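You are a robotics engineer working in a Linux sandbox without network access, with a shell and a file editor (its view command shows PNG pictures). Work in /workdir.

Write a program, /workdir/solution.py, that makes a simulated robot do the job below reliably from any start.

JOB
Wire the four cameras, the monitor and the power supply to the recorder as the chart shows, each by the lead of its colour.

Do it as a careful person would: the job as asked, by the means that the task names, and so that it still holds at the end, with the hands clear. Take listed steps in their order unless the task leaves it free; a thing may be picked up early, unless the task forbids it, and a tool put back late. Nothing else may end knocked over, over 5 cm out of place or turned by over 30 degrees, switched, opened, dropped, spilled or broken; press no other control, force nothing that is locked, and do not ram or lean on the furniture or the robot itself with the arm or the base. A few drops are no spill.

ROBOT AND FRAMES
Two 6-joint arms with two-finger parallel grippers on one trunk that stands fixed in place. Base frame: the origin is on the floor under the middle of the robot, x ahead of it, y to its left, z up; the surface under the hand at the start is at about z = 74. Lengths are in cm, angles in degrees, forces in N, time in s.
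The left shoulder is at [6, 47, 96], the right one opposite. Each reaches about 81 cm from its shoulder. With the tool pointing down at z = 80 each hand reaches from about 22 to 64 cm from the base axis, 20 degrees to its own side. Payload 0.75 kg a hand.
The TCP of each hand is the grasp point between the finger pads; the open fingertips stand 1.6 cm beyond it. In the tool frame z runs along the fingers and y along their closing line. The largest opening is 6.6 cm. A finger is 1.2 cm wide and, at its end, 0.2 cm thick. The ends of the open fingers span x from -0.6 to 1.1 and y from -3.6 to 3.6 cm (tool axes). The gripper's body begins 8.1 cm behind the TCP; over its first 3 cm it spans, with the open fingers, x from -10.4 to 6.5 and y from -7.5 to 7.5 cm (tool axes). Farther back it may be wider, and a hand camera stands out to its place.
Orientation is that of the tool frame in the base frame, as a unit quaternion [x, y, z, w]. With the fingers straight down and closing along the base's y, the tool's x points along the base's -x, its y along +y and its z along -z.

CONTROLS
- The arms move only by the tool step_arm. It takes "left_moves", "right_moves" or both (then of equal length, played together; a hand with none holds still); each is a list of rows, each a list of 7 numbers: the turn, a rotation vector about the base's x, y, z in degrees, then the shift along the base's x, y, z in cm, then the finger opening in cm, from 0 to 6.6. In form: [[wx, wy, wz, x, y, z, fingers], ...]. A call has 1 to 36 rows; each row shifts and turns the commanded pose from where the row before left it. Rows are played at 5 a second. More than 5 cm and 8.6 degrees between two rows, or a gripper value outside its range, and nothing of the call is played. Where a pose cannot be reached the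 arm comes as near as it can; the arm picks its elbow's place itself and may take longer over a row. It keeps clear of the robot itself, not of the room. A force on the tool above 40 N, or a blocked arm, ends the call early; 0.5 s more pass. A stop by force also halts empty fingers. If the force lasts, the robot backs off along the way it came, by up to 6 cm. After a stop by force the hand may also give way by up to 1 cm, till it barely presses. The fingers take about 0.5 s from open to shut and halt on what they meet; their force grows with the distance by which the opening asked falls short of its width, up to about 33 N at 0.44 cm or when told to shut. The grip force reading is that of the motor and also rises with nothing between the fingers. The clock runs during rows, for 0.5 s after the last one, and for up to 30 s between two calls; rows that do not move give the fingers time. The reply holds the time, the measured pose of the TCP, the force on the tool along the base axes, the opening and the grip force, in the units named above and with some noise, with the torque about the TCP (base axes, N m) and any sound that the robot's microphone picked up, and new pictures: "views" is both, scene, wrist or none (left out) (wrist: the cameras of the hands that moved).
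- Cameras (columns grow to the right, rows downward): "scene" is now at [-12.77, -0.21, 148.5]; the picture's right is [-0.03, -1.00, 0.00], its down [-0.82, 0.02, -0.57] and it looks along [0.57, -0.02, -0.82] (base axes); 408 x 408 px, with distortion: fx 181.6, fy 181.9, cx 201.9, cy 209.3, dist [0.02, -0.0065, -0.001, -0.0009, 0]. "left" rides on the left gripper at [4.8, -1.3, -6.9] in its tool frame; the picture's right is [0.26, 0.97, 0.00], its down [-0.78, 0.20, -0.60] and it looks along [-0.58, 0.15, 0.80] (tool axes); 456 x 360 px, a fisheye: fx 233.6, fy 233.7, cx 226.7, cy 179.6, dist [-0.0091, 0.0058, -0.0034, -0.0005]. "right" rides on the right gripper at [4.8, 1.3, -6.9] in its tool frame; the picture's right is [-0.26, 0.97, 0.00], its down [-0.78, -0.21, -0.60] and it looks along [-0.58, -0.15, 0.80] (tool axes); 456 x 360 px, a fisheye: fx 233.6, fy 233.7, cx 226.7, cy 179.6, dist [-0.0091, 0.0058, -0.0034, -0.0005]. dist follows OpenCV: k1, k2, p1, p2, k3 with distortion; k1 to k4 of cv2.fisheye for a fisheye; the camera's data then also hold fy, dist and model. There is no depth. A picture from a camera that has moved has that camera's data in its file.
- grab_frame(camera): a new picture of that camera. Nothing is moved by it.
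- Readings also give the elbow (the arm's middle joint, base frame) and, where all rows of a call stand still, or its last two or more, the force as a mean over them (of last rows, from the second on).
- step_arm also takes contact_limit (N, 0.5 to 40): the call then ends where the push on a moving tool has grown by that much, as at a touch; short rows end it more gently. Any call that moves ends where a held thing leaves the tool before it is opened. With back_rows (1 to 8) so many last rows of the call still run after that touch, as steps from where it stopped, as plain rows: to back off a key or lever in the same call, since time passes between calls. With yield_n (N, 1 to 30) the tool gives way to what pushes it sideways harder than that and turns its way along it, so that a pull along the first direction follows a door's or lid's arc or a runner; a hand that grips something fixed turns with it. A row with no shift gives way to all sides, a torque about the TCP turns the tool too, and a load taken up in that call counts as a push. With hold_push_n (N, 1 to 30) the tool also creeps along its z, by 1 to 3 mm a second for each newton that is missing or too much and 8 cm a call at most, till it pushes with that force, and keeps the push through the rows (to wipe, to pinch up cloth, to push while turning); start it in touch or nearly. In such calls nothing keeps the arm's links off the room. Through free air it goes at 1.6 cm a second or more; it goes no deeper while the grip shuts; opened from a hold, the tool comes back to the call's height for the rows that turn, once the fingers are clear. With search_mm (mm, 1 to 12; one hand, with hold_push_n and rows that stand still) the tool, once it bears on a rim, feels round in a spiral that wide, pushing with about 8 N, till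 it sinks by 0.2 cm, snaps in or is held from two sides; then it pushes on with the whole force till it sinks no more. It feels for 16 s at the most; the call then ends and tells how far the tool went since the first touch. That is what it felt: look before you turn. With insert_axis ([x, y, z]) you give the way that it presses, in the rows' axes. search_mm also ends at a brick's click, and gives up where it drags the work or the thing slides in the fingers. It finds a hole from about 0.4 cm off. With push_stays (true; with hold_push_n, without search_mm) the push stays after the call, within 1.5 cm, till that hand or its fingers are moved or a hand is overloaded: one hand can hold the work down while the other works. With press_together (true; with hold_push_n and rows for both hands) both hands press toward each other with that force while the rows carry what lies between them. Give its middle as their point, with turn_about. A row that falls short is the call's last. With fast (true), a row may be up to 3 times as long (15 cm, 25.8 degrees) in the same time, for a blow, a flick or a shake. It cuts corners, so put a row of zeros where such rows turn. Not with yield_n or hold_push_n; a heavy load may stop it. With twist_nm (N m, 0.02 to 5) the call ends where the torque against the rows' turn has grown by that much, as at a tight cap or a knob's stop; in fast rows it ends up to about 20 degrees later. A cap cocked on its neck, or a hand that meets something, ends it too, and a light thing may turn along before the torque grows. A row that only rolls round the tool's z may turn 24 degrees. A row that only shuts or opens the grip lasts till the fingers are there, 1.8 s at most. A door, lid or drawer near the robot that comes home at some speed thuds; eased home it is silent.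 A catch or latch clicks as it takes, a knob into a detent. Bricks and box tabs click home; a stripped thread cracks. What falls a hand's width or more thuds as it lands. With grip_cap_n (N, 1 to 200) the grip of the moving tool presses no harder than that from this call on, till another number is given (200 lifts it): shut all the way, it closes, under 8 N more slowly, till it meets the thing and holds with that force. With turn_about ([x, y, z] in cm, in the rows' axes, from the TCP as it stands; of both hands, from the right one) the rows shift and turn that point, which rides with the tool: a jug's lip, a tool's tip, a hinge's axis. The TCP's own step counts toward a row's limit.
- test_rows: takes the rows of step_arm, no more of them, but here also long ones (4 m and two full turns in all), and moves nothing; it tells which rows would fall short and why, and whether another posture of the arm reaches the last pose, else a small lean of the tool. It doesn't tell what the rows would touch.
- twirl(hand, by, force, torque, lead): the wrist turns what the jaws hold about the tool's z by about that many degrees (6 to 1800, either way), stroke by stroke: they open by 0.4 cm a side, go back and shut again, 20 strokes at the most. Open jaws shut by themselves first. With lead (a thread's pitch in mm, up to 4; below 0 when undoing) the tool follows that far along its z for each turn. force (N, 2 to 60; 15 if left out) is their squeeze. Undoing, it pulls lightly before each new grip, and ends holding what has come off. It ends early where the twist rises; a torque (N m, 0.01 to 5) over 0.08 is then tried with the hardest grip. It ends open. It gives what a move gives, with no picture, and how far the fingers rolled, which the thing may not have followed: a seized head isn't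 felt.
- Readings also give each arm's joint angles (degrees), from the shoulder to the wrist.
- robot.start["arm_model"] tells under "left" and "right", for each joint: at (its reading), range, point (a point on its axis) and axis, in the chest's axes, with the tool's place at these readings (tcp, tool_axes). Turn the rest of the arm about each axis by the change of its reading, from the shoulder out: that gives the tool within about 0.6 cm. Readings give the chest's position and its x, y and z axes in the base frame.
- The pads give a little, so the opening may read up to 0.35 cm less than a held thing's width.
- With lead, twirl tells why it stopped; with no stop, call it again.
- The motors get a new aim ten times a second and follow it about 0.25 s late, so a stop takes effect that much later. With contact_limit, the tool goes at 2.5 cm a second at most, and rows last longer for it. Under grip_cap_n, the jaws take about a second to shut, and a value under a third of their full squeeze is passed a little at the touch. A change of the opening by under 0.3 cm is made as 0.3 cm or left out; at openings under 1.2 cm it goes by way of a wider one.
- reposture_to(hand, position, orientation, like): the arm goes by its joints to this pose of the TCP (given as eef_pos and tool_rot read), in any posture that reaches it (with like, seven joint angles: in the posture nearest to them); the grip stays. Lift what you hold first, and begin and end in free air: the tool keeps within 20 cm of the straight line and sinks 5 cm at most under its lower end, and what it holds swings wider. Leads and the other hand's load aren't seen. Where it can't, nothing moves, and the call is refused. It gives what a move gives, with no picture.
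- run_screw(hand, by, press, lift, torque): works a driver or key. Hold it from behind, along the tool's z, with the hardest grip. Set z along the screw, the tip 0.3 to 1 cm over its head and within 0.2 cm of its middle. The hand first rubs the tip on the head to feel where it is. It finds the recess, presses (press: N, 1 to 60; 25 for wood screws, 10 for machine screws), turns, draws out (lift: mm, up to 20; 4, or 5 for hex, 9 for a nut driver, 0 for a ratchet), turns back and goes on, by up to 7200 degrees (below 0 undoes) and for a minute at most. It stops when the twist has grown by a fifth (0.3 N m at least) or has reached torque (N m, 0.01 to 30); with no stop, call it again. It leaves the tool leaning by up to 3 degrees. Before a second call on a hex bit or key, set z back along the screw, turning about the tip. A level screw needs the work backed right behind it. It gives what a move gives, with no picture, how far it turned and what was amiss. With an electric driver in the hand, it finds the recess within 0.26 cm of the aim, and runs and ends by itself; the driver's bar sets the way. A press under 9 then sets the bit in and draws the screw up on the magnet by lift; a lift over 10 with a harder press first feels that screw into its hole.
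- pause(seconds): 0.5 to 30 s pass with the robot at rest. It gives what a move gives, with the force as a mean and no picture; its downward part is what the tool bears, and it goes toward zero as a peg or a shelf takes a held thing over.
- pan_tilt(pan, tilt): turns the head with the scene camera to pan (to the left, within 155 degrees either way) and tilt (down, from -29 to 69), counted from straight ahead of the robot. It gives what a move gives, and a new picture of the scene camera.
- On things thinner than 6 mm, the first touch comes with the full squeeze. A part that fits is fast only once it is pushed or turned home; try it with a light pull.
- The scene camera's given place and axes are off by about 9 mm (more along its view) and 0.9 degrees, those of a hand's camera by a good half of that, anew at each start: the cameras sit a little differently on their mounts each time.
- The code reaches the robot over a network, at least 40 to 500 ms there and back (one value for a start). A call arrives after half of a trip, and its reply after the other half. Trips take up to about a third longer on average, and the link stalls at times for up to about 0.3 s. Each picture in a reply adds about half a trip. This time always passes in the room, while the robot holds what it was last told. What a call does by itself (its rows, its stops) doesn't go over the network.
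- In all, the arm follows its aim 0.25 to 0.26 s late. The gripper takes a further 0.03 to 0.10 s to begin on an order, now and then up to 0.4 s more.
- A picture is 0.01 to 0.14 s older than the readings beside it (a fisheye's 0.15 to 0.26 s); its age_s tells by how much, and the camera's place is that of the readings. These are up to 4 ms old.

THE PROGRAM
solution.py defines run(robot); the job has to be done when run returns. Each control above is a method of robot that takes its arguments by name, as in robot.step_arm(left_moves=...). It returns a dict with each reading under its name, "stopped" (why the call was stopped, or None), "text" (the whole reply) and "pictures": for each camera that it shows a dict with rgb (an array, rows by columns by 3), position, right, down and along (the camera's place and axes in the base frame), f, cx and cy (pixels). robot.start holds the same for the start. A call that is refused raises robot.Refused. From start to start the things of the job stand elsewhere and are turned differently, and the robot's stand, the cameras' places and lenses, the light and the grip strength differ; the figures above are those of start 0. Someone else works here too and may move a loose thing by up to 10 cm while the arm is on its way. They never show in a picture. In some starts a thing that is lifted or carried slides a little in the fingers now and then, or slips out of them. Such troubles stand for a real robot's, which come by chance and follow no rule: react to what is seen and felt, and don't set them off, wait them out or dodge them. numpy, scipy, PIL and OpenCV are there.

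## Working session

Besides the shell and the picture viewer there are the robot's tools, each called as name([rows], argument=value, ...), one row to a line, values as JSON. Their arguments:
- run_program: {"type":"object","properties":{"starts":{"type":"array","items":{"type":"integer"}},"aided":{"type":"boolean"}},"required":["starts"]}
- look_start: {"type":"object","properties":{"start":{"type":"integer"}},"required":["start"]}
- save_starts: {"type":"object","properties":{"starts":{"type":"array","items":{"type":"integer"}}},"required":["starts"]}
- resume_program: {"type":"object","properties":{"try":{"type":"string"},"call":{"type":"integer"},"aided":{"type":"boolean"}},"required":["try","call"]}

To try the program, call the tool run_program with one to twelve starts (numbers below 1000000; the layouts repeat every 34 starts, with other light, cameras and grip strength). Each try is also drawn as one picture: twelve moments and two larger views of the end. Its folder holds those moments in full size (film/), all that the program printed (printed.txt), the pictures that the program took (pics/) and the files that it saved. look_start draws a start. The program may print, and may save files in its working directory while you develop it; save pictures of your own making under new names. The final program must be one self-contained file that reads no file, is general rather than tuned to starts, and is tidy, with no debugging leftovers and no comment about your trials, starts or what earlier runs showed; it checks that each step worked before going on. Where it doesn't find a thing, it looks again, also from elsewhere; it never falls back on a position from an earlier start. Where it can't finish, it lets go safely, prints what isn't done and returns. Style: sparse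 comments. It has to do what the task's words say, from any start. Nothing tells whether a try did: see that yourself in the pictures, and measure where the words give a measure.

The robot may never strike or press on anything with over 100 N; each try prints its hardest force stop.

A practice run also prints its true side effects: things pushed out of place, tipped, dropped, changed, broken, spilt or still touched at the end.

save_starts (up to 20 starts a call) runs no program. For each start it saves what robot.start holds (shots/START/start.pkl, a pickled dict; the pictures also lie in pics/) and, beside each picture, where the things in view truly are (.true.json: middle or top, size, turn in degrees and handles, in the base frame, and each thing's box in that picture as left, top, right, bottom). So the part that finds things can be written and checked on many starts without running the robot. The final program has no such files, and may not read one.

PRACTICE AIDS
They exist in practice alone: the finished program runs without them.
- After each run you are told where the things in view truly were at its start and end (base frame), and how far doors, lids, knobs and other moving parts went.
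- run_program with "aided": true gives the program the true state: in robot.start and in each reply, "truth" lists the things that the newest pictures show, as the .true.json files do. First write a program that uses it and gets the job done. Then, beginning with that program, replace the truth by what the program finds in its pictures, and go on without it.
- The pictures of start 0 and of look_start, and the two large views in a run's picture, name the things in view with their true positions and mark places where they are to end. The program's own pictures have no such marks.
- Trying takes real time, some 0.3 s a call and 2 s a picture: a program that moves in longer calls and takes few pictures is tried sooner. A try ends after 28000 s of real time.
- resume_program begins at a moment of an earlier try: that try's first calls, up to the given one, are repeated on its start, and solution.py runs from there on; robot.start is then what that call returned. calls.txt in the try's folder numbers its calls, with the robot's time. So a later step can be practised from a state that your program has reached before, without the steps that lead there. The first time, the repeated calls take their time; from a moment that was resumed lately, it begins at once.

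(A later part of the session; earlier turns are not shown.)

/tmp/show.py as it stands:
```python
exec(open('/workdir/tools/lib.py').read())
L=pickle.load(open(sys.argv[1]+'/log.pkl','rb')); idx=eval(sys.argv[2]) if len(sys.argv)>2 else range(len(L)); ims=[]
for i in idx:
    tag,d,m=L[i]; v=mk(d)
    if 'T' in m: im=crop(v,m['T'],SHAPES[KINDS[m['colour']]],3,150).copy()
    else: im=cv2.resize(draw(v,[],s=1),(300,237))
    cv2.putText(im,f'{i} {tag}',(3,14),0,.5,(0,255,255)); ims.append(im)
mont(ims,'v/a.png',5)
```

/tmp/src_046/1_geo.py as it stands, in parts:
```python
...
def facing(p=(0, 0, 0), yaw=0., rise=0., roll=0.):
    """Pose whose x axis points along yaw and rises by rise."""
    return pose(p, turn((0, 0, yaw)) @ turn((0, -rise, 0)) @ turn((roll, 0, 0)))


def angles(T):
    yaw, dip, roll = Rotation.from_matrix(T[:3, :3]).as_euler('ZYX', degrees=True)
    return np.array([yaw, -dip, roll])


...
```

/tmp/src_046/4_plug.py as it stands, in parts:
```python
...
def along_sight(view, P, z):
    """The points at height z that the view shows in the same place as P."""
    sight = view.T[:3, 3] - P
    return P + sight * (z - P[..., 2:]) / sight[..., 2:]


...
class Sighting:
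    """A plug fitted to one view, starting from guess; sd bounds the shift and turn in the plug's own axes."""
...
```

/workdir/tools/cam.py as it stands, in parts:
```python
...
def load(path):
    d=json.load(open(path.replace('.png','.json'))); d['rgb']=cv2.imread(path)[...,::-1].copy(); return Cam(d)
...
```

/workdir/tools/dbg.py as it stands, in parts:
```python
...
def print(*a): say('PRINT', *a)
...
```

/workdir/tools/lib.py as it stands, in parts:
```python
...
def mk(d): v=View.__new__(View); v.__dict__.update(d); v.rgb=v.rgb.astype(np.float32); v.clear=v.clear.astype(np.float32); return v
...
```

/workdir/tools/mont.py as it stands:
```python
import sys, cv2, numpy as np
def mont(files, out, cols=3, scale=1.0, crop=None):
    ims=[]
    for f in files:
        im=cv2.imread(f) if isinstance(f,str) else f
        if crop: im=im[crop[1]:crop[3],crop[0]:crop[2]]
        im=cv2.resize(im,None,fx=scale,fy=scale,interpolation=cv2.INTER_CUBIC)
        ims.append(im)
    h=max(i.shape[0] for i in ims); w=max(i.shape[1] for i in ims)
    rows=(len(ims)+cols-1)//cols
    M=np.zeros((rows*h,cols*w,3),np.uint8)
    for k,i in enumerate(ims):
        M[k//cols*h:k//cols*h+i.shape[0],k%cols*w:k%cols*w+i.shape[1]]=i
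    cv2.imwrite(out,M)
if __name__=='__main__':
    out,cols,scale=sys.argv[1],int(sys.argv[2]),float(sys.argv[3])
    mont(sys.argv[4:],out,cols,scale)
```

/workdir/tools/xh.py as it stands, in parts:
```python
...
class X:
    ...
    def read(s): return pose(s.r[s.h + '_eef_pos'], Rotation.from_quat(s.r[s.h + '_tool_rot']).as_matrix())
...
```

View /workdir/runs/046_start11/film.png

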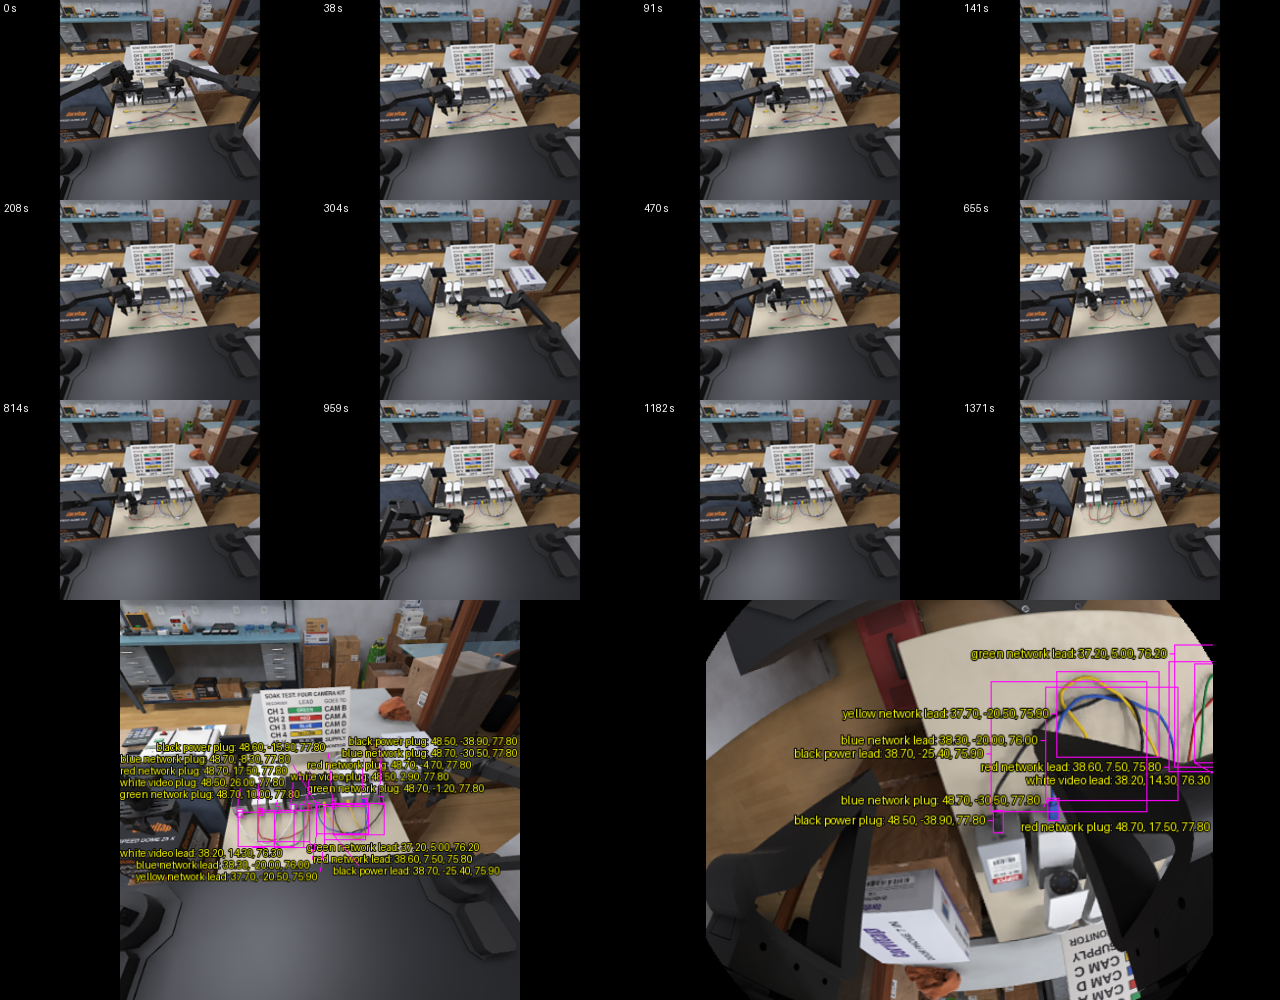

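```bash
cd /workdir; python3 - <<'P'
import pickle,numpy as np
C=pickle.load(open('runs/046_start6/calls.pkl','rb'))
last=None
for i,(n,k,r) in enumerate(C):
    if i>465 and r.get('truth'):
        t=[t for t in r['truth'] if 'white' in t['name'] and 'plug' in t['name'] and abs(t['centre'][1]-8)<3]
        if t: print(i,t[0]['centre'],t[0]['yaw'],t[0]['tilt'],end=' | ')
print()
for i in range(474,483): print(i,C[i][0],C[i][2]['left_eef_pos'],C[i][2]['left_wrist_force'],C[i][2].get('heard'),(C[i][2]['stopped'] or '')[:260])
P
grep -v "view\|fit v\|survey\|fit_for\|PRINT\|direct\|take (\|pick (" runs/046_start31/trace.txt | awk '$2>700' | cut -c1-175 | head -150
```

```text
466 [40.9, 7.8, 79.4] -91.0 94 | 467 [40.9, 7.8, 79.4] -91.0 94 | 468 [42.6, 7.6, 78.2] -91.0 94 | 469 [42.7, 8.0, 77.8] -92.0 95 | 470 [42.8, 8.0, 77.7] -92.0 92 | 471 [42.9, 7.9, 77.4] -90.0 99 | 472 [42.9, 7.8, 77.4] -90.0 101 | 473 [42.9, 7.9, 77.4] -90.0 101 | 474 [42.9, 7.9, 77.2] -90.0 105 | 475 [43.2, 8.1, 77.9] -97.0 87 | 476 [43.2, 8.0, 77.9] -93.0 87 | 477 [43.2, 8.0, 78.0] -93.0 85 | 478 [43.5, 7.9, 77.8] -90.0 91 | 479 [43.3, 7.9, 77.9] -90.0 87 | 480 [43.3, 7.9, 77.9] -90.0 88 | 481 [43.3, 7.9, 77.9] -90.0 88 | 482 [43.3, 7.9, 77.9] -90.0 88 | 483 [43.3, 7.9, 77.9] -90.0 88 | 484 [43.3, 7.9, 77.9] -90.0 88 | 485 [43.3, 7.9, 77.9] -90.0 88 | 486 [43.3, 7.9, 77.9] -90.0 88 | 487 [43.3, 7.9, 77.9] -90.0 88 | 488 [43.3, 7.9, 77.9] -90.0 88 | 489 [43.3, 7.9, 77.9] -90.0 88 | 490 [43.3, 7.9, 77.9] -90.0 88 | 491 [43.3, 7.9, 77.9] -90.0 88 | 492 [43.3, 7.9, 77.9] -90.0 88 | 493 [43.3, 7.9, 77.9] -90.0 88 | 494 [43.3, 7.9, 77.9] -90.0 88 | 495 [43.3, 7.9, 77.9] -90.0 88 | 496 [43.3, 7.9, 77.9] -90.0 88 | 497 [43.3, 7.9, 77.9] -90.0 88 | 498 [43.3, 7.9, 77.9] -90.0 88 | 499 [43.3, 7.9, 77.9] -90.0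 88 | 500 [43.3, 7.9, 77.9] -91.0 88 | 501 [43.3, 7.9, 77.9] -91.0 88 | 502 [43.3, 7.9, 77.9] -91.0 88 | 503 [43.3, 7.9, 77.9] -91.0 88 | 504 [43.3, 7.9, 77.9] -91.0 88 | 505 [43.3, 7.9, 77.9] -91.0 88 | 506 [43.3, 7.9, 77.9] -91.0 88 | 507 [43.3, 7.9, 77.9] -91.0 88 | 508 [43.3, 7.9, 77.9] -91.0 88 | 509 [43.3, 7.9, 77.9] -91.0 88 | 510 [43.3, 7.9, 77.9] -91.0 88 | 511 [43.3, 7.9, 77.9] -91.0 88 | 512 [43.3, 7.9, 77.9] -91.0 88 | 513 [43.3, 7.9, 77.9] -91.0 88 | 514 [43.3, 7.9, 77.9] -91.0 88 | 515 [43.3, 7.9, 77.9] -91.0 88 | 516 [43.3, 7.9, 77.9] -91.0 88 | 517 [43.3, 7.9, 77.9] -91.0 89 | 518 [43.3, 7.9, 77.8] -91.0 89 | 519 [43.3, 7.9, 77.8] -91.0 89 | 520 [43.3, 7.9, 77.8] -91.0 89 | 521 [43.3, 7.9, 77.8] -91.0 89 | 522 [43.3, 7.9, 77.8] -91.0 89 | 523 [43.3, 7.9, 77.8] -91.0 89 | 524 [43.3, 7.9, 77.8] -91.0 89 | 525 [43.3, 7.9, 77.8] -91.0 89 | 526 [43.3, 7.9, 77.8] -91.0 89 | 527 [43.3, 7.9, 77.8] -91.0 89 | 528 [43.3, 7.9, 77.8] -91.0 89 | 529 [43.3, 7.9, 77.8] -91.0 89 | 530 [43.3, 7.9, 77.8] -91.0 89 | 531 [43.3, 7.9, 77.8] -91.0 89 | 532 [43.3, 7.9, 77.8] -91.0 89 | 533 [43.3, 7.9, 77.8] -91.0 89 | 534 [43.3, 7.9, 77.8] -91.0 89 | 535 [43.3, 7.9, 77.8] -91.0 89 | 536 [43.3, 7.9, 77.8] -91.0 90 | 537 [43.3, 7.9, 77.8] -91.0 90 | 538 [43.3, 7.9, 77.8] -91.0 90 | 539 [43.3, 7.9, 77.8] -91.0 90 | 540 [43.3, 7.9, 77.8] -91.0 90 | 541 [43.3, 7.9, 77.8] -91.0 90 | 542 [43.3, 7.9, 77.8] -91.0 90 | 543 [43.3, 7.9, 77.8] -91.0 90 | 544 [43.3, 7.9, 77.8] -91.0 90 | 545 [43.3, 7.9, 77.8] -91.0 90 | 546 [43.3, 7.9, 77.8] -91.0 90 | 547 [43.3, 7.9, 77.8] -91.0 90 | 548 [43.3, 7.9, 77.8] -91.0 90 | 549 [43.3, 7.9, 77.8] -91.0 90 | 550 [43.3, 7.9, 77.8] -91.0 90 | 551 [43.3, 7.9, 77.8] -91.0 90 | 552 [43.3, 7.9, 77.8] -91.0 90 | 553 [43.3, 7.9, 77.8] -91.0 90 | 554 [43.3, 7.9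, 77.8] -91.0 90 | 555 [43.3, 7.9, 77.8] -91.0 90 | 556 [43.3, 7.9, 77.8] -91.0 90 | 557 [43.3, 7.9, 77.8] -91.0 90 | 558 [43.3, 7.9, 77.8] -91.0 90 | 559 [43.3, 7.9, 77.8] -91.0 90 | 560 [43.3, 7.9, 77.8] -91.0 90 | 561 [43.3, 7.9, 77.8] -91.0 90 | 562 [43.3, 7.9, 77.8] -91.0 90 | 563 [43.3, 7.9, 77.8] -91.0 90 | 564 [43.3, 7.9, 77.8] -91.0 90 | 565 [43.3, 7.9, 77.8] -91.0 90 | 566 [43.3, 7.9, 77.8] -91.0 90 | 567 [43.3, 7.9, 77.8] -91.0 90 | 568 [43.3, 7.9, 77.8] -91.0 90 | 569 [43.3, 7.9, 77.8] -91.0 90 | 
474 step_arm [43.03, 8.28, 78.66] [-16.1, -9.6, -3.4] None 
475 step_arm [43.79, 8.37, 79.44] [-0.5, 1.2, 2.0] None stopped in row 4 (left hand): the arm was blocked; the commanded pose is now the measured one
476 step_arm [43.8, 8.27, 79.47] [-1.1, 0.8, 2.0] None stopped in row 4 (left hand): the force on the tool passed its limit at 40 N (the readings are from after the stop); the commanded pose is now the measured one
477 step_arm [43.93, 8.24, 79.5] [4.7, -5.0, 4.0] None stopped in row 4 (left hand): the force on the tool passed its limit at 40 N (the readings are from after the stop); the commanded pose is now the measured one
478 step_arm [44.16, 8.31, 79.28] [-5.1, 4.6, 2.9] snap stopped in row 5 (left hand): the force on the tool passed its limit at 64 N (the readings are from after the stop); the commanded pose is now the measured one
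479 step_arm [44.05, 8.2, 79.41] [-13.4, 10.5, -1.4] None 
480 step_arm [43.99, 7.98, 79.57] [-11.8, 10.6, 1.3] None 
481 step_arm [42.65, 8.28, 83.25] [9.9, -10.6, -5.9] None 
482 step_arm [24.91, 16.16, 91.95] [6.5, -8.0, -3.2] None 
365  731 enter (CH 2) -> True -0.09 -0.03 0.69 | -0.08 0.04 0.54 | -0.02 0.07 0.26 | 0.29 -0.07 0.18
369  737    . heard: snap 
370  739 push_home () -> True 0.69 -0.04 0.05 | 0.90 -0.02 0.06 | 1.09 0.01 0.05 | 1.21 0.05 0.07 <1 3 -0> | 1.09 -0.08 0.05
372  742 plug_in (held 1.30 CH 2 False) -> None
377  752 secure ((white green)) -> None
377  752 == advance white monitor 0
382  761 find (white monitor) -> [-4.95 1.40 0.29 | 5 -14 86]
382  761 relocation (white [-4.95 1.40 0.29 | 5 -14 86] monitor 0 True) -> (<left p5 l0 f0 s-2.6 o1.5> [-4.95 1.40 0.29 | 5 -14 86] [-8.50 4.00 0.57 | 5 -0 0] [-10.76 3.82 1.5
386  774 == advance white monitor 1
412  827 find (white monitor) -> None
412  827 swing (white [-26.90 1.95 0.80 | 150 -0 0]) -> ((-12 -17.99) (-139.65))
412  827 relocation (white [-26.90 1.95 0.80 | 150 -0 0] monitor 0 False) -> (<left p20 l0 f0 s0.0 o2.0> [-26.60 1.80 0.30 | 160 -0 0] [-17.50 -14.00 0.57 | -140 -0 0] [-17.16
420  845    .  stopped in row 1 (left hand): the force on the tool passed its limit at 40 N (the readings are from after the 
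426  856 shift (white None monitor) -> None
426  856 == advance white monitor 0
434  875 find (white monitor) -> [-7.64 2.76 -0.17 | 10 11 83]
445  900 == advance white monitor 1
447  903 find (white monitor) -> [-8.43 2.55 3.00 | 10 5 -54]
447  903 relocation (white [-8.43 2.55 3.00 | 10 5 -54] monitor 90 True) -> (<left p5 l26 f0 s0.0 o2.0> [-15.50 0.90 0.30 | 20 -0 0] [-10.00 6.00 0.57 | 10 -0 0] [-17.44 5.56 
454  918 !! shift (white [-8.43 2.55 3.00 | 10 5 -54] monitor) the grip on the white lead is 0.02 cm wide
457  923 == advance white monitor 2
459  926 find (white monitor) -> [-7.57 2.69 0.49 | 4 -1 86]
459  926 relocation (white [-7.57 2.69 0.49 | 4 -1 86] monitor 90 True) -> (<left p5 l26 f0 s0.0 o2.0> [-18.80 1.20 0.30 | 0 -0 0] [-8.50 4.00 0.57 | 4 -0 0] [-19.46 3.73 4.60
466  941 == advance white monitor 3
468  944 find (white monitor) -> [-7.80 2.53 2.50 | 4 4 93]
468  944 relocation (white [-7.80 2.53 2.50 | 4 4 93] monitor 90 True) -> (<left p5 l26 f0 s0.0 o2.0> [-17.00 1.50 0.30 | 0 -0 0] [-8.50 4.00 0.57 | 4 -0 0] [-17.57 4.18 4.60 
476  960 !! shift (white [-7.80 2.53 2.50 | 4 4 93] monitor) the grip on the white lead is 0.00 cm wide
479  965 == advance white monitor 0
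481  967 find (white monitor) -> [-7.69 2.48 0.27 | 4 -13 90]
481  967 relocation (white [-7.69 2.48 0.27 | 4 -13 90] monitor 90 True) -> (<left p20 l26 f180 s0.0 o2.0> [-14.30 1.80 0.30 | 0 -0 0] [-8.50 12.00 0.57 | 4 -0 0] [-14.96 12.5
490  991 == advance white monitor 1
492  998 find (white monitor) -> [-7.87 2.57 1.41 | 4 -5 92]
492  998 relocation (white [-7.87 2.57 1.41 | 4 -5 92] monitor 90 True) -> (<left p5 l-19 f180 s0.0 o2.0> [-26.15 -1.50 0.30 | 10 -0 0] [-10.00 6.00 0.57 | 4 -0 0] [-28.18 0.6
496 1015 == advance white VIDEO 0
516 1064 find (white VIDEO) -> None
516 1064 swing (white [-25.40 1.35 0.80 | 160 -0 0]) -> ((-12 11.48) (72.62))
516 1064 relocation (white [-25.40 1.35 0.80 | 160 -0 0] VIDEO 0 False) -> (<left p5 l0 f180 s0.0 o2.0> [-20.90 -0.30 0.30 | 160 -0 0] [-11.50 12.00 0.57 | 73 -0 0] [-13.02 7.
520 1072 == advance white VIDEO 1
540 1119 find (white VIDEO) -> None
540 1119 swing (white [-25.40 1.35 0.80 | 160 -0 0]) -> ((-12 11.48) (72.62))
540 1119 relocation (white [-25.40 1.35 0.80 | 160 -0 0] VIDEO 0 False) -> (<left p20 l0 f180 s0.0 o2.0> [-18.95 -0.90 0.30 | 170 -0 0] [-11.50 12.00 0.57 | 73 -0 0] [-13.43 5
544 1126 == advance white VIDEO 2
564 1172 find (white VIDEO) -> None
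564 1172 swing (white [-25.85 1.50 0.80 | 160 -0 0]) -> ((-12 12.11) (73.85))
564 1172 relocation (white [-25.85 1.50 0.80 | 160 -0 0] VIDEO 0 False) -> (<left p5 l0 f0 s0.0 o2.0> [-23.90 0.90 0.30 | 160 -0 0] [-11.50 12.00 0.57 | 74 -0 0] [-11.89 10.27
577 1209 shift (white None VIDEO) -> None
577 1209 == advance white VIDEO 0
579 1213 find (white VIDEO) -> [-17.07 6.14 0.54 | -97 -6 -0]
587 1233    .  stopped in row 2 (left hand): the force on the tool passed its limit at 40 N (the readings are from after the 
589 1236 == advance white VIDEO 1
591 1241 find (white VIDEO) -> [-17.18 6.14 0.59 | -103 1 14]
601 1262 !! plug_in (held 1.90 VIDEO False) the white plug sits badly in the fingers
605 1269 lay (held 1.90 VIDEO) -> None
605 1269 == advance white VIDEO 2
607 1271 find (white VIDEO) -> [-17.11 4.88 0.36 | -92 0 1]
607 1271 relocation (white [-17.11 4.88 0.36 | -92 0 1] VIDEO 0 True) -> (<left p5 l0 f0 s-2.6 o2.0> [-17.11 4.88 0.36 | -92 0 1] [-14.50 0.00 0.57 | -92 -0 0] [-14.40 2.33 1.
615 1285    .  stopped in row 1 (left hand): the force on the tool passed its limit at 42 N (the readings are from after the 
620 1294 shift (white [-17.11 4.88 0.36 | -92 0 1] VIDEO) -> None
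620 1294 == advance white VIDEO 0
622 1298 find (white VIDEO) -> [-15.33 3.83 0.47 | -85 -3 14]
636 1329 enter (VIDEO) -> True -0.08 -0.03 0.61 | -0.02 0.09 0.33 | 0.14 0.01 0.20
640 1336    . heard: snap 
641 1337 push_home () -> True 0.31 0.02 0.11 | 0.41 0.03 0.11 | 0.43 0.05 0.11 | 0.85 0.07 0.20 <0 4 0> | 0.87 -0.04 0.15
643 1340 plug_in (held 1.90 VIDEO False) -> None
648 1350 secure ((green)) -> None
648 1350 == advance green CAM B 0
651 1356 find (green CAM B) -> [-22.92 15.45 0.63 | 97 -5 10]
659 1370    .  stopped in row 1 (left hand): the force on the tool passed its limit at 52 N (the readings are from after the 
667 1388 enter (CAM B) -> True -0.15 -0.08 0.46 | -0.07 0.12 0.30 | 0.16 0.05 0.24
671 1394    . heard: snap 
672 1395 push_home () -> True 0.62 0.04 0.06 | 0.82 0.10 0.10 | 0.94 0.09 0.11 | 1.22 0.15 0.17 <1 3 0> | 1.17 0.02 0.15
674 1398 plug_in (held 1.27 CAM B False) -> None
674 1398 == advance green CH 1 0
677 1405 find (green CH 1) -> [-23.13 -16.15 0.38 | -98 -5 -8]
692 1438 enter (CH 1) -> True -0.11 -0.14 0.64 | -0.11 0.09 0.37 | 0.21 -0.07 0.19
695 1443    . heard: snap 
696 1444 push_home () -> True 0.64 -0.08 0.07 | 1.02 -0.02 0.08 | 1.22 0.01 0.06 | 1.20 -0.10 0.05
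698 1447 plug_in (held 1.30 CH 1 False) -> None
700 1450 inspect (red CAM A) -> [-1.37 24.03 3.57 | 1 1 1]
702 1453 inspect (green CAM B) -> [-1.34 16.50 3.59 | 0 1 1]
702 1453 inspect (white VIDEO) -> [-1.41 9.38 3.63 | -0 1 -1]
702 1453 inspect (green CH 1) -> [-1.40 5.36 3.63 | 1 0 -2]
704 1457 inspect (red CH 2) -> [-1.54 1.81 3.60 | 0 1 -1]
704 1457 inspect (blue CH 3) -> [-1.46 -1.71 3.56 | -0 1 0]
706 1460 inspect (yellow CH 4) -> [-1.47 -5.34 3.63 | -1 1 -1]
708 1463 inspect (black 48 V) -> [-1.55 -9.43 3.58 | 1 2 0]
711 1472 inspect (yellow CAM C) -> [-1.36 -16.37 3.61 | -0 1 2]
713 1475 inspect (blue CAM D) -> [-1.39 -24.10 3.61 | 2 2 0]
715 1478 inspect (black supply) -> [-1.45 -32.51 3.61 | 0 2 -0]
720 1489 secure ((white)) -> None
720 1489 == advance white monitor 0
739 1522 find (white monitor) -> None
739 1522 swing (white [-20.90 10.20 0.80 | 160 -0 0]) -> ((-12 -6.54) (-139.09))
739 1522 relocation (white [-20.90 10.20 0.80 | 160 -0 0] monitor 0 False) -> (<left p5 l0 f180 s0.0 o2.0> [-15.95 9.00 0.30 | 180 -0 0] [-14.50 -4.00 0.57 | -139 -0 0] [-10.9
744 1533 == advance white monitor 1
763 1568 find (white monitor) -> None
763 1568 swing (white [-21.35 10.35 0.80 | 170 -0 0]) -> ((-12 -7.07) (-127.86))
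763 1568 relocation (white [-21.35 10.35 0.80 | 170 -0 0] monitor 0 False) -> (<left p5 l0 f0 s0.0 o2.0> [-13.85 11.70 0.30 | 100 -0 0] [-14.50 -4.00 0.57 | -128 -0 0] [-12.44
772 1586    .  stopped in row 6 (left hand): the held thing left the tool; the commanded pose is now the measured one
776 1599 shift (white None monitor) -> None
776 1599 == advance white monitor 0
796 1639 find (white monitor) -> None
796 1639 swing (white [-26.15 4.80 0.80 | 160 -0 0]) -> ((-12 -12.92) (-144.54))
796 1639 relocation (white [-26.15 4.80 0.80 | 160 -0 0] monitor 0 False) -> (<left p5 l0 f0 s0.0 o2.0> [-24.95 4.35 0.30 | 160 -0 0] [-16.00 -10.00 0.57 | -145 -0 0] [-15.16 
802 1653    .  stopped in row 3 (left hand): the force on the tool passed its limit at 40 N (the readings are from after the 
803 1654 !! shift (white None monitor) the grip on the white lead is 0.19 cm wide
805 1658 == advance white monitor 1
824 1695 find (white monitor) -> None
824 1695 swing (white [-21.05 6.45 0.80 | -180 -0 0]) -> ((-12 -6.96) (-129.78))
824 1695 relocation (white [-21.05 6.45 0.80 | -180 -0 0] monitor 0 False) -> (<left p20 l-6 f180 s0.0 o1.5> [-18.65 6.15 0.30 | 170 -0 0] [-14.50 -4.00 0.57 | -130 -0 0] [-12
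833 1712 !! shift (white None monitor) the grip on the white lead is 0.00 cm wide
834 1713    .  stopped in row 1 (left hand): the force on the tool passed its limit at 56 N (the readings are from after the 
836 1716 == advance white monitor 2
855 1750 find (white monitor) -> None
855 1750 swing (white [-21.65 5.85 0.80 | 180 -0 0]) -> ((-12 -7.76) (-130.03))
855 1750 relocation (white [-21.65 5.85 0.80 | 180 -0 0] monitor 0 False) -> (<left p20 l0 f0 s0.0 o2.0> [-14.00 9.75 0.30 | 100 -0 0] [-14.50 -4.00 0.57 | -130 -0 0] [-12.52 
863 1766 !! shift (white None monitor) the grip on the white lead is 0.10 cm wide
865 1770 == advance white monitor 3
884 1805 find (white monitor) -> None
884 1805 swing (white [-24.05 6.60 0.80 | -170 -0 0]) -> ((-12 -10.32) (-113.69))
884 1805 relocation (white [-24.05 6.60 0.80 | -170 -0 0] monitor 0 False) -> (<left p5 l0 f180 s0.0 o2.0> [-21.50 6.60 0.30 | -180 -0 0] [-14.50 -6.00 0.57 | -114 -0 0] [-12.
892 1819 !! shift (white None monitor) the grip on the white lead is 0.17 cm wide
894 1822 == advance white monitor 0
913 1858 find (white monitor) -> None
913 1858 swing (white [-23.00 6.90 0.80 | 180 -0 0]) -> ((-12 -9.10) (-124.72))
913 1858 relocation (white [-23.00 6.90 0.80 | 180 -0 0] monitor 0 False) -> (<left p20 l0 f180 s0.0 o2.0> [-20.90 6.90 0.30 | 180 -0 0] [-16.00 -10.00 0.57 | -125 -0 0] [-14.
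920 1872 == advance white monitor 1
939 1905 find (white monitor) -> None
939 1905 swing (white [-21.05 6.90 0.80 | 180 -0 0]) -> ((-12 -6.88) (-128.55))
939 1905 relocation (white [-21.05 6.90 0.80 | 180 -0 0] monitor 0 False) -> (<left p5 l0 f0 s0.0 o1.5> [-15.65 7.80 0.30 | -140 -0 0] [-14.50 -4.00 0.57 | -129 -0 0] [-11.83 
948 1925 !! shift (white None monitor) the grip on the white lead is 0.12 cm wide
952 1932 inspect (red CAM A) -> [-1.38 24.00 3.57 | 1 1 1]
954 1936 inspect (green CAM B) -> [-1.34 16.50 3.57 | 0 1 1]
954 1936 inspect (white VIDEO) -> [-1.48 9.39 3.60 | -0 1 -0]
954 1936 inspect (green CH 1) -> [-1.43 5.34 3.64 | 1 0 -2]
956 1939 inspect (red CH 2) -> [-1.55 1.76 3.60 | 1 1 -1]
956 1939 inspect (blue CH 3) -> [-1.48 -1.68 3.57 | -3 2 0]
958 1942 inspect (yellow CH 4) -> [-1.41 -5.35 3.60 | -0 1 0]
960 1945 inspect (black 48 V) -> [-1.55 -9.44 3.57 | 1 2 -0]
963 1954 inspect (yellow CAM C) -> [-1.34 -16.39 3.60 | -0 1 1]
965 1958 inspect (blue CAM D) -> [-1.37 -24.07 3.61 | 2 2 0]
967 1960 inspect (black supply) -> [-1.44 -32.51 3.60 | -0 2 -0]
967 1960 inspect (black supply) -> [-1.44 -32.51 3.60 | -0 2 -0]
967 1960 inspect (blue CAM D) -> [-1.36 -23.98 3.61 | 0 1 -1]
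969 1964 inspect (yellow CAM C) -> [-1.37 -16.39 3.60 | -0 1 1]
969 1964 inspect (black 48 V) -> [-1.54 -9.40 3.56 | 2 2 -1]
969 1964 inspect (yellow CH 4) -> [-1.46 -5.38 3.63 | -1 1 -0]
972 1973 inspect (blue CH 3) -> [-1.56 -1.64 3.61 | -2 1 -0]
972 1973 inspect (red CH 2) -> [-1.57 1.80 3.60 | 1 1 -1]
974 1976 inspect (green CH 1) -> [-1.29 5.36 3.56 | 2 1 1]
```

View /workdir/runs/046_start31/film.png

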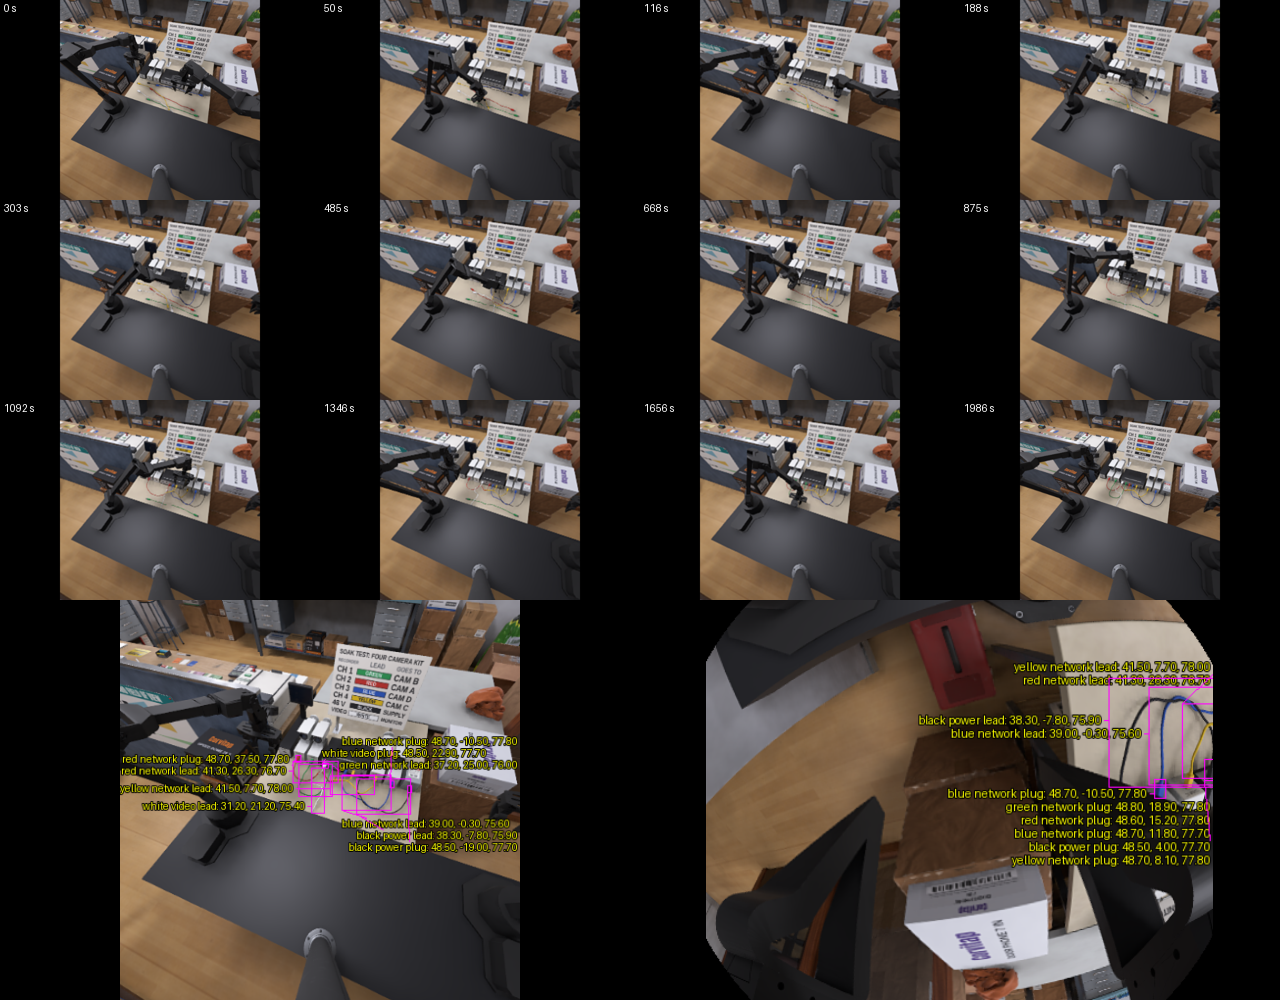

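```bash
cd /workdir; cat tools/show.py tools/crop.py | head -60; grep -n "view\|fit v.*white" runs/046_start11/trace.txt | awk -F: '$1>290 && $1<335' | cut -c1-200
```

```text
# show.py RUN "view numbers" [scale: whole pictures]
exec(open('/workdir/tools/lib.py').read())
ims=[]; full=len(sys.argv)>3
for run,idx in zip(sys.argv[1].split(','),sys.argv[2].split(';')):
  L=pickle.load(open('runs/'+run+'/log.pkl','rb'))
  for i in eval(idx):
    e=L[i]; v=mk(e['view'])
    if e['fits'] and not full:
        c,g,sd,T,sc=max(e['fits'],key=lambda f:f[4]); im=crop(v,T,SHAPES[KINDS[c]],3,150,gamma=.55)[::-1,::-1].copy()
    else: im=draw(v,[],s=float(sys.argv[3]) if full else .66,gamma=.8)[::-1,::-1].copy()
    cv2.putText(im,f'{run[9:]} v{i} n{e["n"]}',(3,14),0,.5,(0,255,255)); ims.append(im)
mont(ims,'v/a.png',max(1,int(1500//ims[0].shape[1])))
# crop.py RUN:VIEW ... : enlarged middle of the views, with the fits
exec(open('/workdir/tools/lib.py').read())
tiles=[]; logs={}
for a in sys.argv[1:]:
    r,i=a.split(':'); L=logs.setdefault(r,None) or pickle.load(open('runs/%s/log.pkl'%r,'rb')); logs[r]=L; l=L[int(i)]
    v=View.__new__(View); v.__dict__.update(l['view']); f=l['fits'][-1]; c=v.project(f[3][:3,3]).astype(int); s=3; h=52
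    x0,y0=np.clip(c-h,0,(456-2*h,360-2*h)); img=cv2.resize(v.rgb[y0:y0+2*h,x0:x0+2*h],None,fx=s,fy=s,interpolation=cv2.INTER_CUBIC)
    E=SHAPES[KINDS[f[0]]].edges(mapped(inv(f[3]),v.T[:3,3]))
    for p in (v.project(mapped(f[3],E[:,:3]))-(x0,y0)+.5)*s: cv2.circle(img,tuple(p.astype(int)),1,(255,0,255),-1)
    img=img[::-1,::-1].copy(); cv2.putText(img,a[-9:],(2,12),0,.45,(255,255,0)); tiles.append(img)
while len(tiles)%4: tiles.append(tiles[0]*0)
cv2.imwrite('v/a.png',np.vstack([np.hstack(tiles[i:i+4]) for i in range(0,len(tiles),4)])[...,::-1])
294:310  648   view 78 left [-14.45 17.52 17.28 | -0 -10 4] edges 86 bias [-0.02 -0.03 -0.01  0.13 -0.    0.01]
296:310  648     fit v78 white [-11.26 21.00 0.57 | 109 -0 37] score 0.65 (m 0.54 f 0.80 s 0.00 sh 1.00 sur 3)  true [-12.1  21.7   1. ] 121 0
300:313  656   view 79 left [-10.34 18.36 6.59 | -72 5 -0] edges 110 bias [-0.06  0.02  0.03 -0.26  0.12 -0.16]
301:313  656     fit v79 white [-11.31 21.54 0.49 | 111 7 -91] score 0.87 (m 0.80 f 1.00 s 0.00 sh 1.00 sur 7)  true [-12.1  21.7   1. ] 121 0
302:315  660   view 80 left [-10.39 18.79 3.38 | -69 5 0] edges 100 bias [-0.05 -0.   -0.02 -0.14 -0.02 -0.01]
303:315  660     fit v80 white [-11.30 21.51 0.71 | 110 2 -94] score 0.88 (m 0.76 f 1.00 s 0.00 sh 1.00 sur 1)  true [-12.1  21.7   1. ] 121 0
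307:324  681   view 81 left [-15.93 25.36 17.06 | 1 -10 2] edges 80 bias [-0.01 -0.05 -0.03  0.07 -0.19  0.02]
309:324  681     fit v81 white [-10.72 25.71 0.44 | 87 7 36] score 0.71 (m 0.65 f 0.81 s 0.00 sh 1.00 sur 3)  true [-11.4  25.6   1. ] 109 0
313:327  690   view 82 left [-11.19 21.21 6.53 | -100 6 -0] edges 34 bias [-0.04 -0.03  0.01 -0.26  0.33 -0.11]
314:329  692   view 83 left [-11.11 21.46 3.22 | -100 5 1] edges 0 bias [0. 0. 0. 0. 0. 0.]
318:338  710   view 84 left [-12.55 25.49 17.19 | -0 -10 3] edges 74 bias [ 0.01 -0.03 -0.04  0.06 -0.18 -0.05]
320:338  710     fit v84 white [-10.45 26.40 0.70 | -97 -3 -42] score 0.71 (m 0.65 f 0.80 s 0.00 sh 1.00 sur 2)  true [-10.9  26.3   1. ] -148 0
324:341  719   view 85 left [-10.04 28.84 6.57 | -97 6 -0] edges 57 bias [-0.05  0.05  0.   -0.33  0.12  0.01]
325:341  719     fit v85 white [-10.67 26.18 1.22 | -98 6 -40] score 0.65 (m 0.57 f 0.80 s 0.03 sh 0.67 sur 4)  true [-10.9  26.3   1. ] -148 0
326:343  723   view 86 left [-10.30 28.63 3.85 | -98 11 0] edges 36 bias [-0.05  0.    0.01 -0.34  0.13 -0.02]
327:343  723     fit v86 white [-10.66 25.63 1.50 | -93 -4 -46] score 0.69 (m 0.55 f 0.97 s 0.09 sh 0.85 sur 4)  true [-10.9  26.3   0.9] -148 0
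331:352  744   view 87 left [-12.73 19.55 16.90 | 1 -10 3] edges 86 bias [-0.02 -0.03 -0.01  0.07 -0.09 -0.01]
333:352  744     fit v87 white [-8.92 21.80 1.22 | 112 2 36] score 0.79 (m 0.76 f 0.84 s 0.00 sh 1.00 sur 3)  true [-9.3 22.1  0.9] 131 0
```

```bash
cd /workdir; cat tools/lib.py | head -40; cat > /tmp/w1.py <<'P'
exec(open('/workdir/tools/lib.py').read())
import glob
L=pickle.load(open('runs/046_start11/log.pkl','rb'))
print([t for t in L[78]['truth'] if 'white' in t['name']][1])
for i in (78,79,81,84,85,86,87,90,93,94):
    e=L[i]; v=mk(e['view'])
    for c,g,sd,T,sc in e['fits']:
        if c!='white' or sc<.55: continue
        yaw,rise,roll=angles(T); out=[]
        for dy in (0,180):
            s=Sighting(v,c,facing(along_sight(v,T[:3,3],.95),yaw+dy,0,90),(.5,.5,.3,10,6,8),800); out.append('%s %.2f'%(np.r_[s.T[:3,3],angles(s.T)].round(1),s.score))
        print(i,'was',np.r_[T[:3,3],angles(T)].round(1),'%.2f'%sc,'|',*out)
P
python3 /tmp/w1.py; python3 tools/crop.py 046_start11:78 046_start11:79 046_start11:81 046_start11:84 046_start11:85 046_start11:86 046_start11:87 046_start11:90
```

```text
import glob, pickle, sys, time
sys.path.insert(0,'/workdir/tools')
for _f in sorted(glob.glob('/workdir/src/[1-8]_*.py')): exec(compile(open(_f).read(),_f,'exec'))
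from mont import mont
np.set_printoptions(precision=2,suppress=True,linewidth=190)
def rd(r,h):
    return np.delete(np.array(r[h+'_joint angles'],float),2), pose(r[h+'_eef_pos'],Rotation.from_quat(r[h+'_tool_rot']).as_matrix())
def draw(v,P,ok=None,s=2,im=None,col=(0,255,0),gamma=1,mask=False):
    if im is None:
        a=255*(v.rgb/255)**gamma
        if mask: a=a+(1-v.clear[...,None])*np.array([0,0,60])
        im=cv2.resize(np.clip(a,0,255).astype(np.uint8)[...,::-1],None,fx=s,fy=s,interpolation=cv2.INTER_CUBIC)
    for i,u in enumerate((v.project(P)+.5)*s-.5 if len(P) else []):
        if abs(u).max()<5000: cv2.circle(im,(int(round(u[0])),int(round(u[1]))),1 if s>1.5 else 0,col if ok is None or ok[i] else (0,0,255),-1)
    return im
def replay(path,calib=None):
    """calibrated views of a log: list of (k,hand,view,toolpose,width,n)"""
    L=pickle.load(open(path,'rb')); s=L[0][1]
    if 'arm_model' not in s: s=calib; L=[('',s)]+L
    C=Calibration(s,find_bench(View(s['pictures']['scene']))); last=dict(s); raw=[]
    for k,(tag,r) in enumerate(L):
        last.update({a:b for a,b in r.items() if a!='pictures'})
        for h in HANDS:
            if h in r.get('pictures',{}): raw.append((k,h,r['pictures'][h],*rd(last,h),last[h+'_grip_width']))
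    mounts={}
    for h in HANDS:
        R=[x for x in raw if x[1]==h]; mounts[h]=find_mount([(View(x[2]),x[5]) for x in R if x[5]>3][:5],inv(R[0][4])@View(R[0][2]).stated)
    out=[]
    for rep in (0,1):
        out=[]
        for k,h,pic,q,T,w in raw:
            v=View(pic); mask_fingers(v,mounts[h],w); P,n=C.fit(v,h,q,T,mounts[h]); v.T=P@mounts[h]; out.append((k,h,v,P,w,n))
    return C,mounts,out
def mk(d): v=View.__new__(View); v.__dict__.update(d); v.rgb=v.rgb.astype(np.float32); v.clear=v.clear.astype(np.float32); return v
def truth(st):
    import json
    return {(t['name'],tuple(t['centre'])):t for c in ('scene','left','right') for t in json.load(open(f'/workdir/shots/{st}/pics/000_{c}.true.json'))['things'] if 'plug' in t['name']}.values()
def crop(v,T,sh,s=4,half=170,ok=None,E=None,gamma=.7):
    if E is None: E=sh.edges(mapped(inv(T),v.T[:3,3]))
    im=np.pad(draw(v,mapped(T,E[:,:3]),ok,s=s,gamma=gamma),((half,half),(half,half),(0,0)))
{'name': 'white video plug', 'centre': [38.5, 15.0, 75.0], 'size': [2.0, 1.2, 4.7], 'yaw': 31.0, 'tilt': 90, 'foot_top_z': [74.0, 76.0]}Traceback (most recent call last):
  File "/tmp/w1.py", line 11, in <module>
    s=Sighting(v,c,facing(along_sight(v,T[:3,3],.95),yaw+dy,0,90),(.5,.5,.3,10,6,8),800); out.append('%s %.2f'%(np.r_[s.T[:3,3],angles(s.T)].round(1),s.score))
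  File "/workdir/src/4_plug.py", line 154, in __init__
    shape, tint = SHAPES[KINDS[colour]], view.tints[colour]
                                         ^^^^^^^^^^
AttributeError: 'View' object has no attribute 'tints'
```

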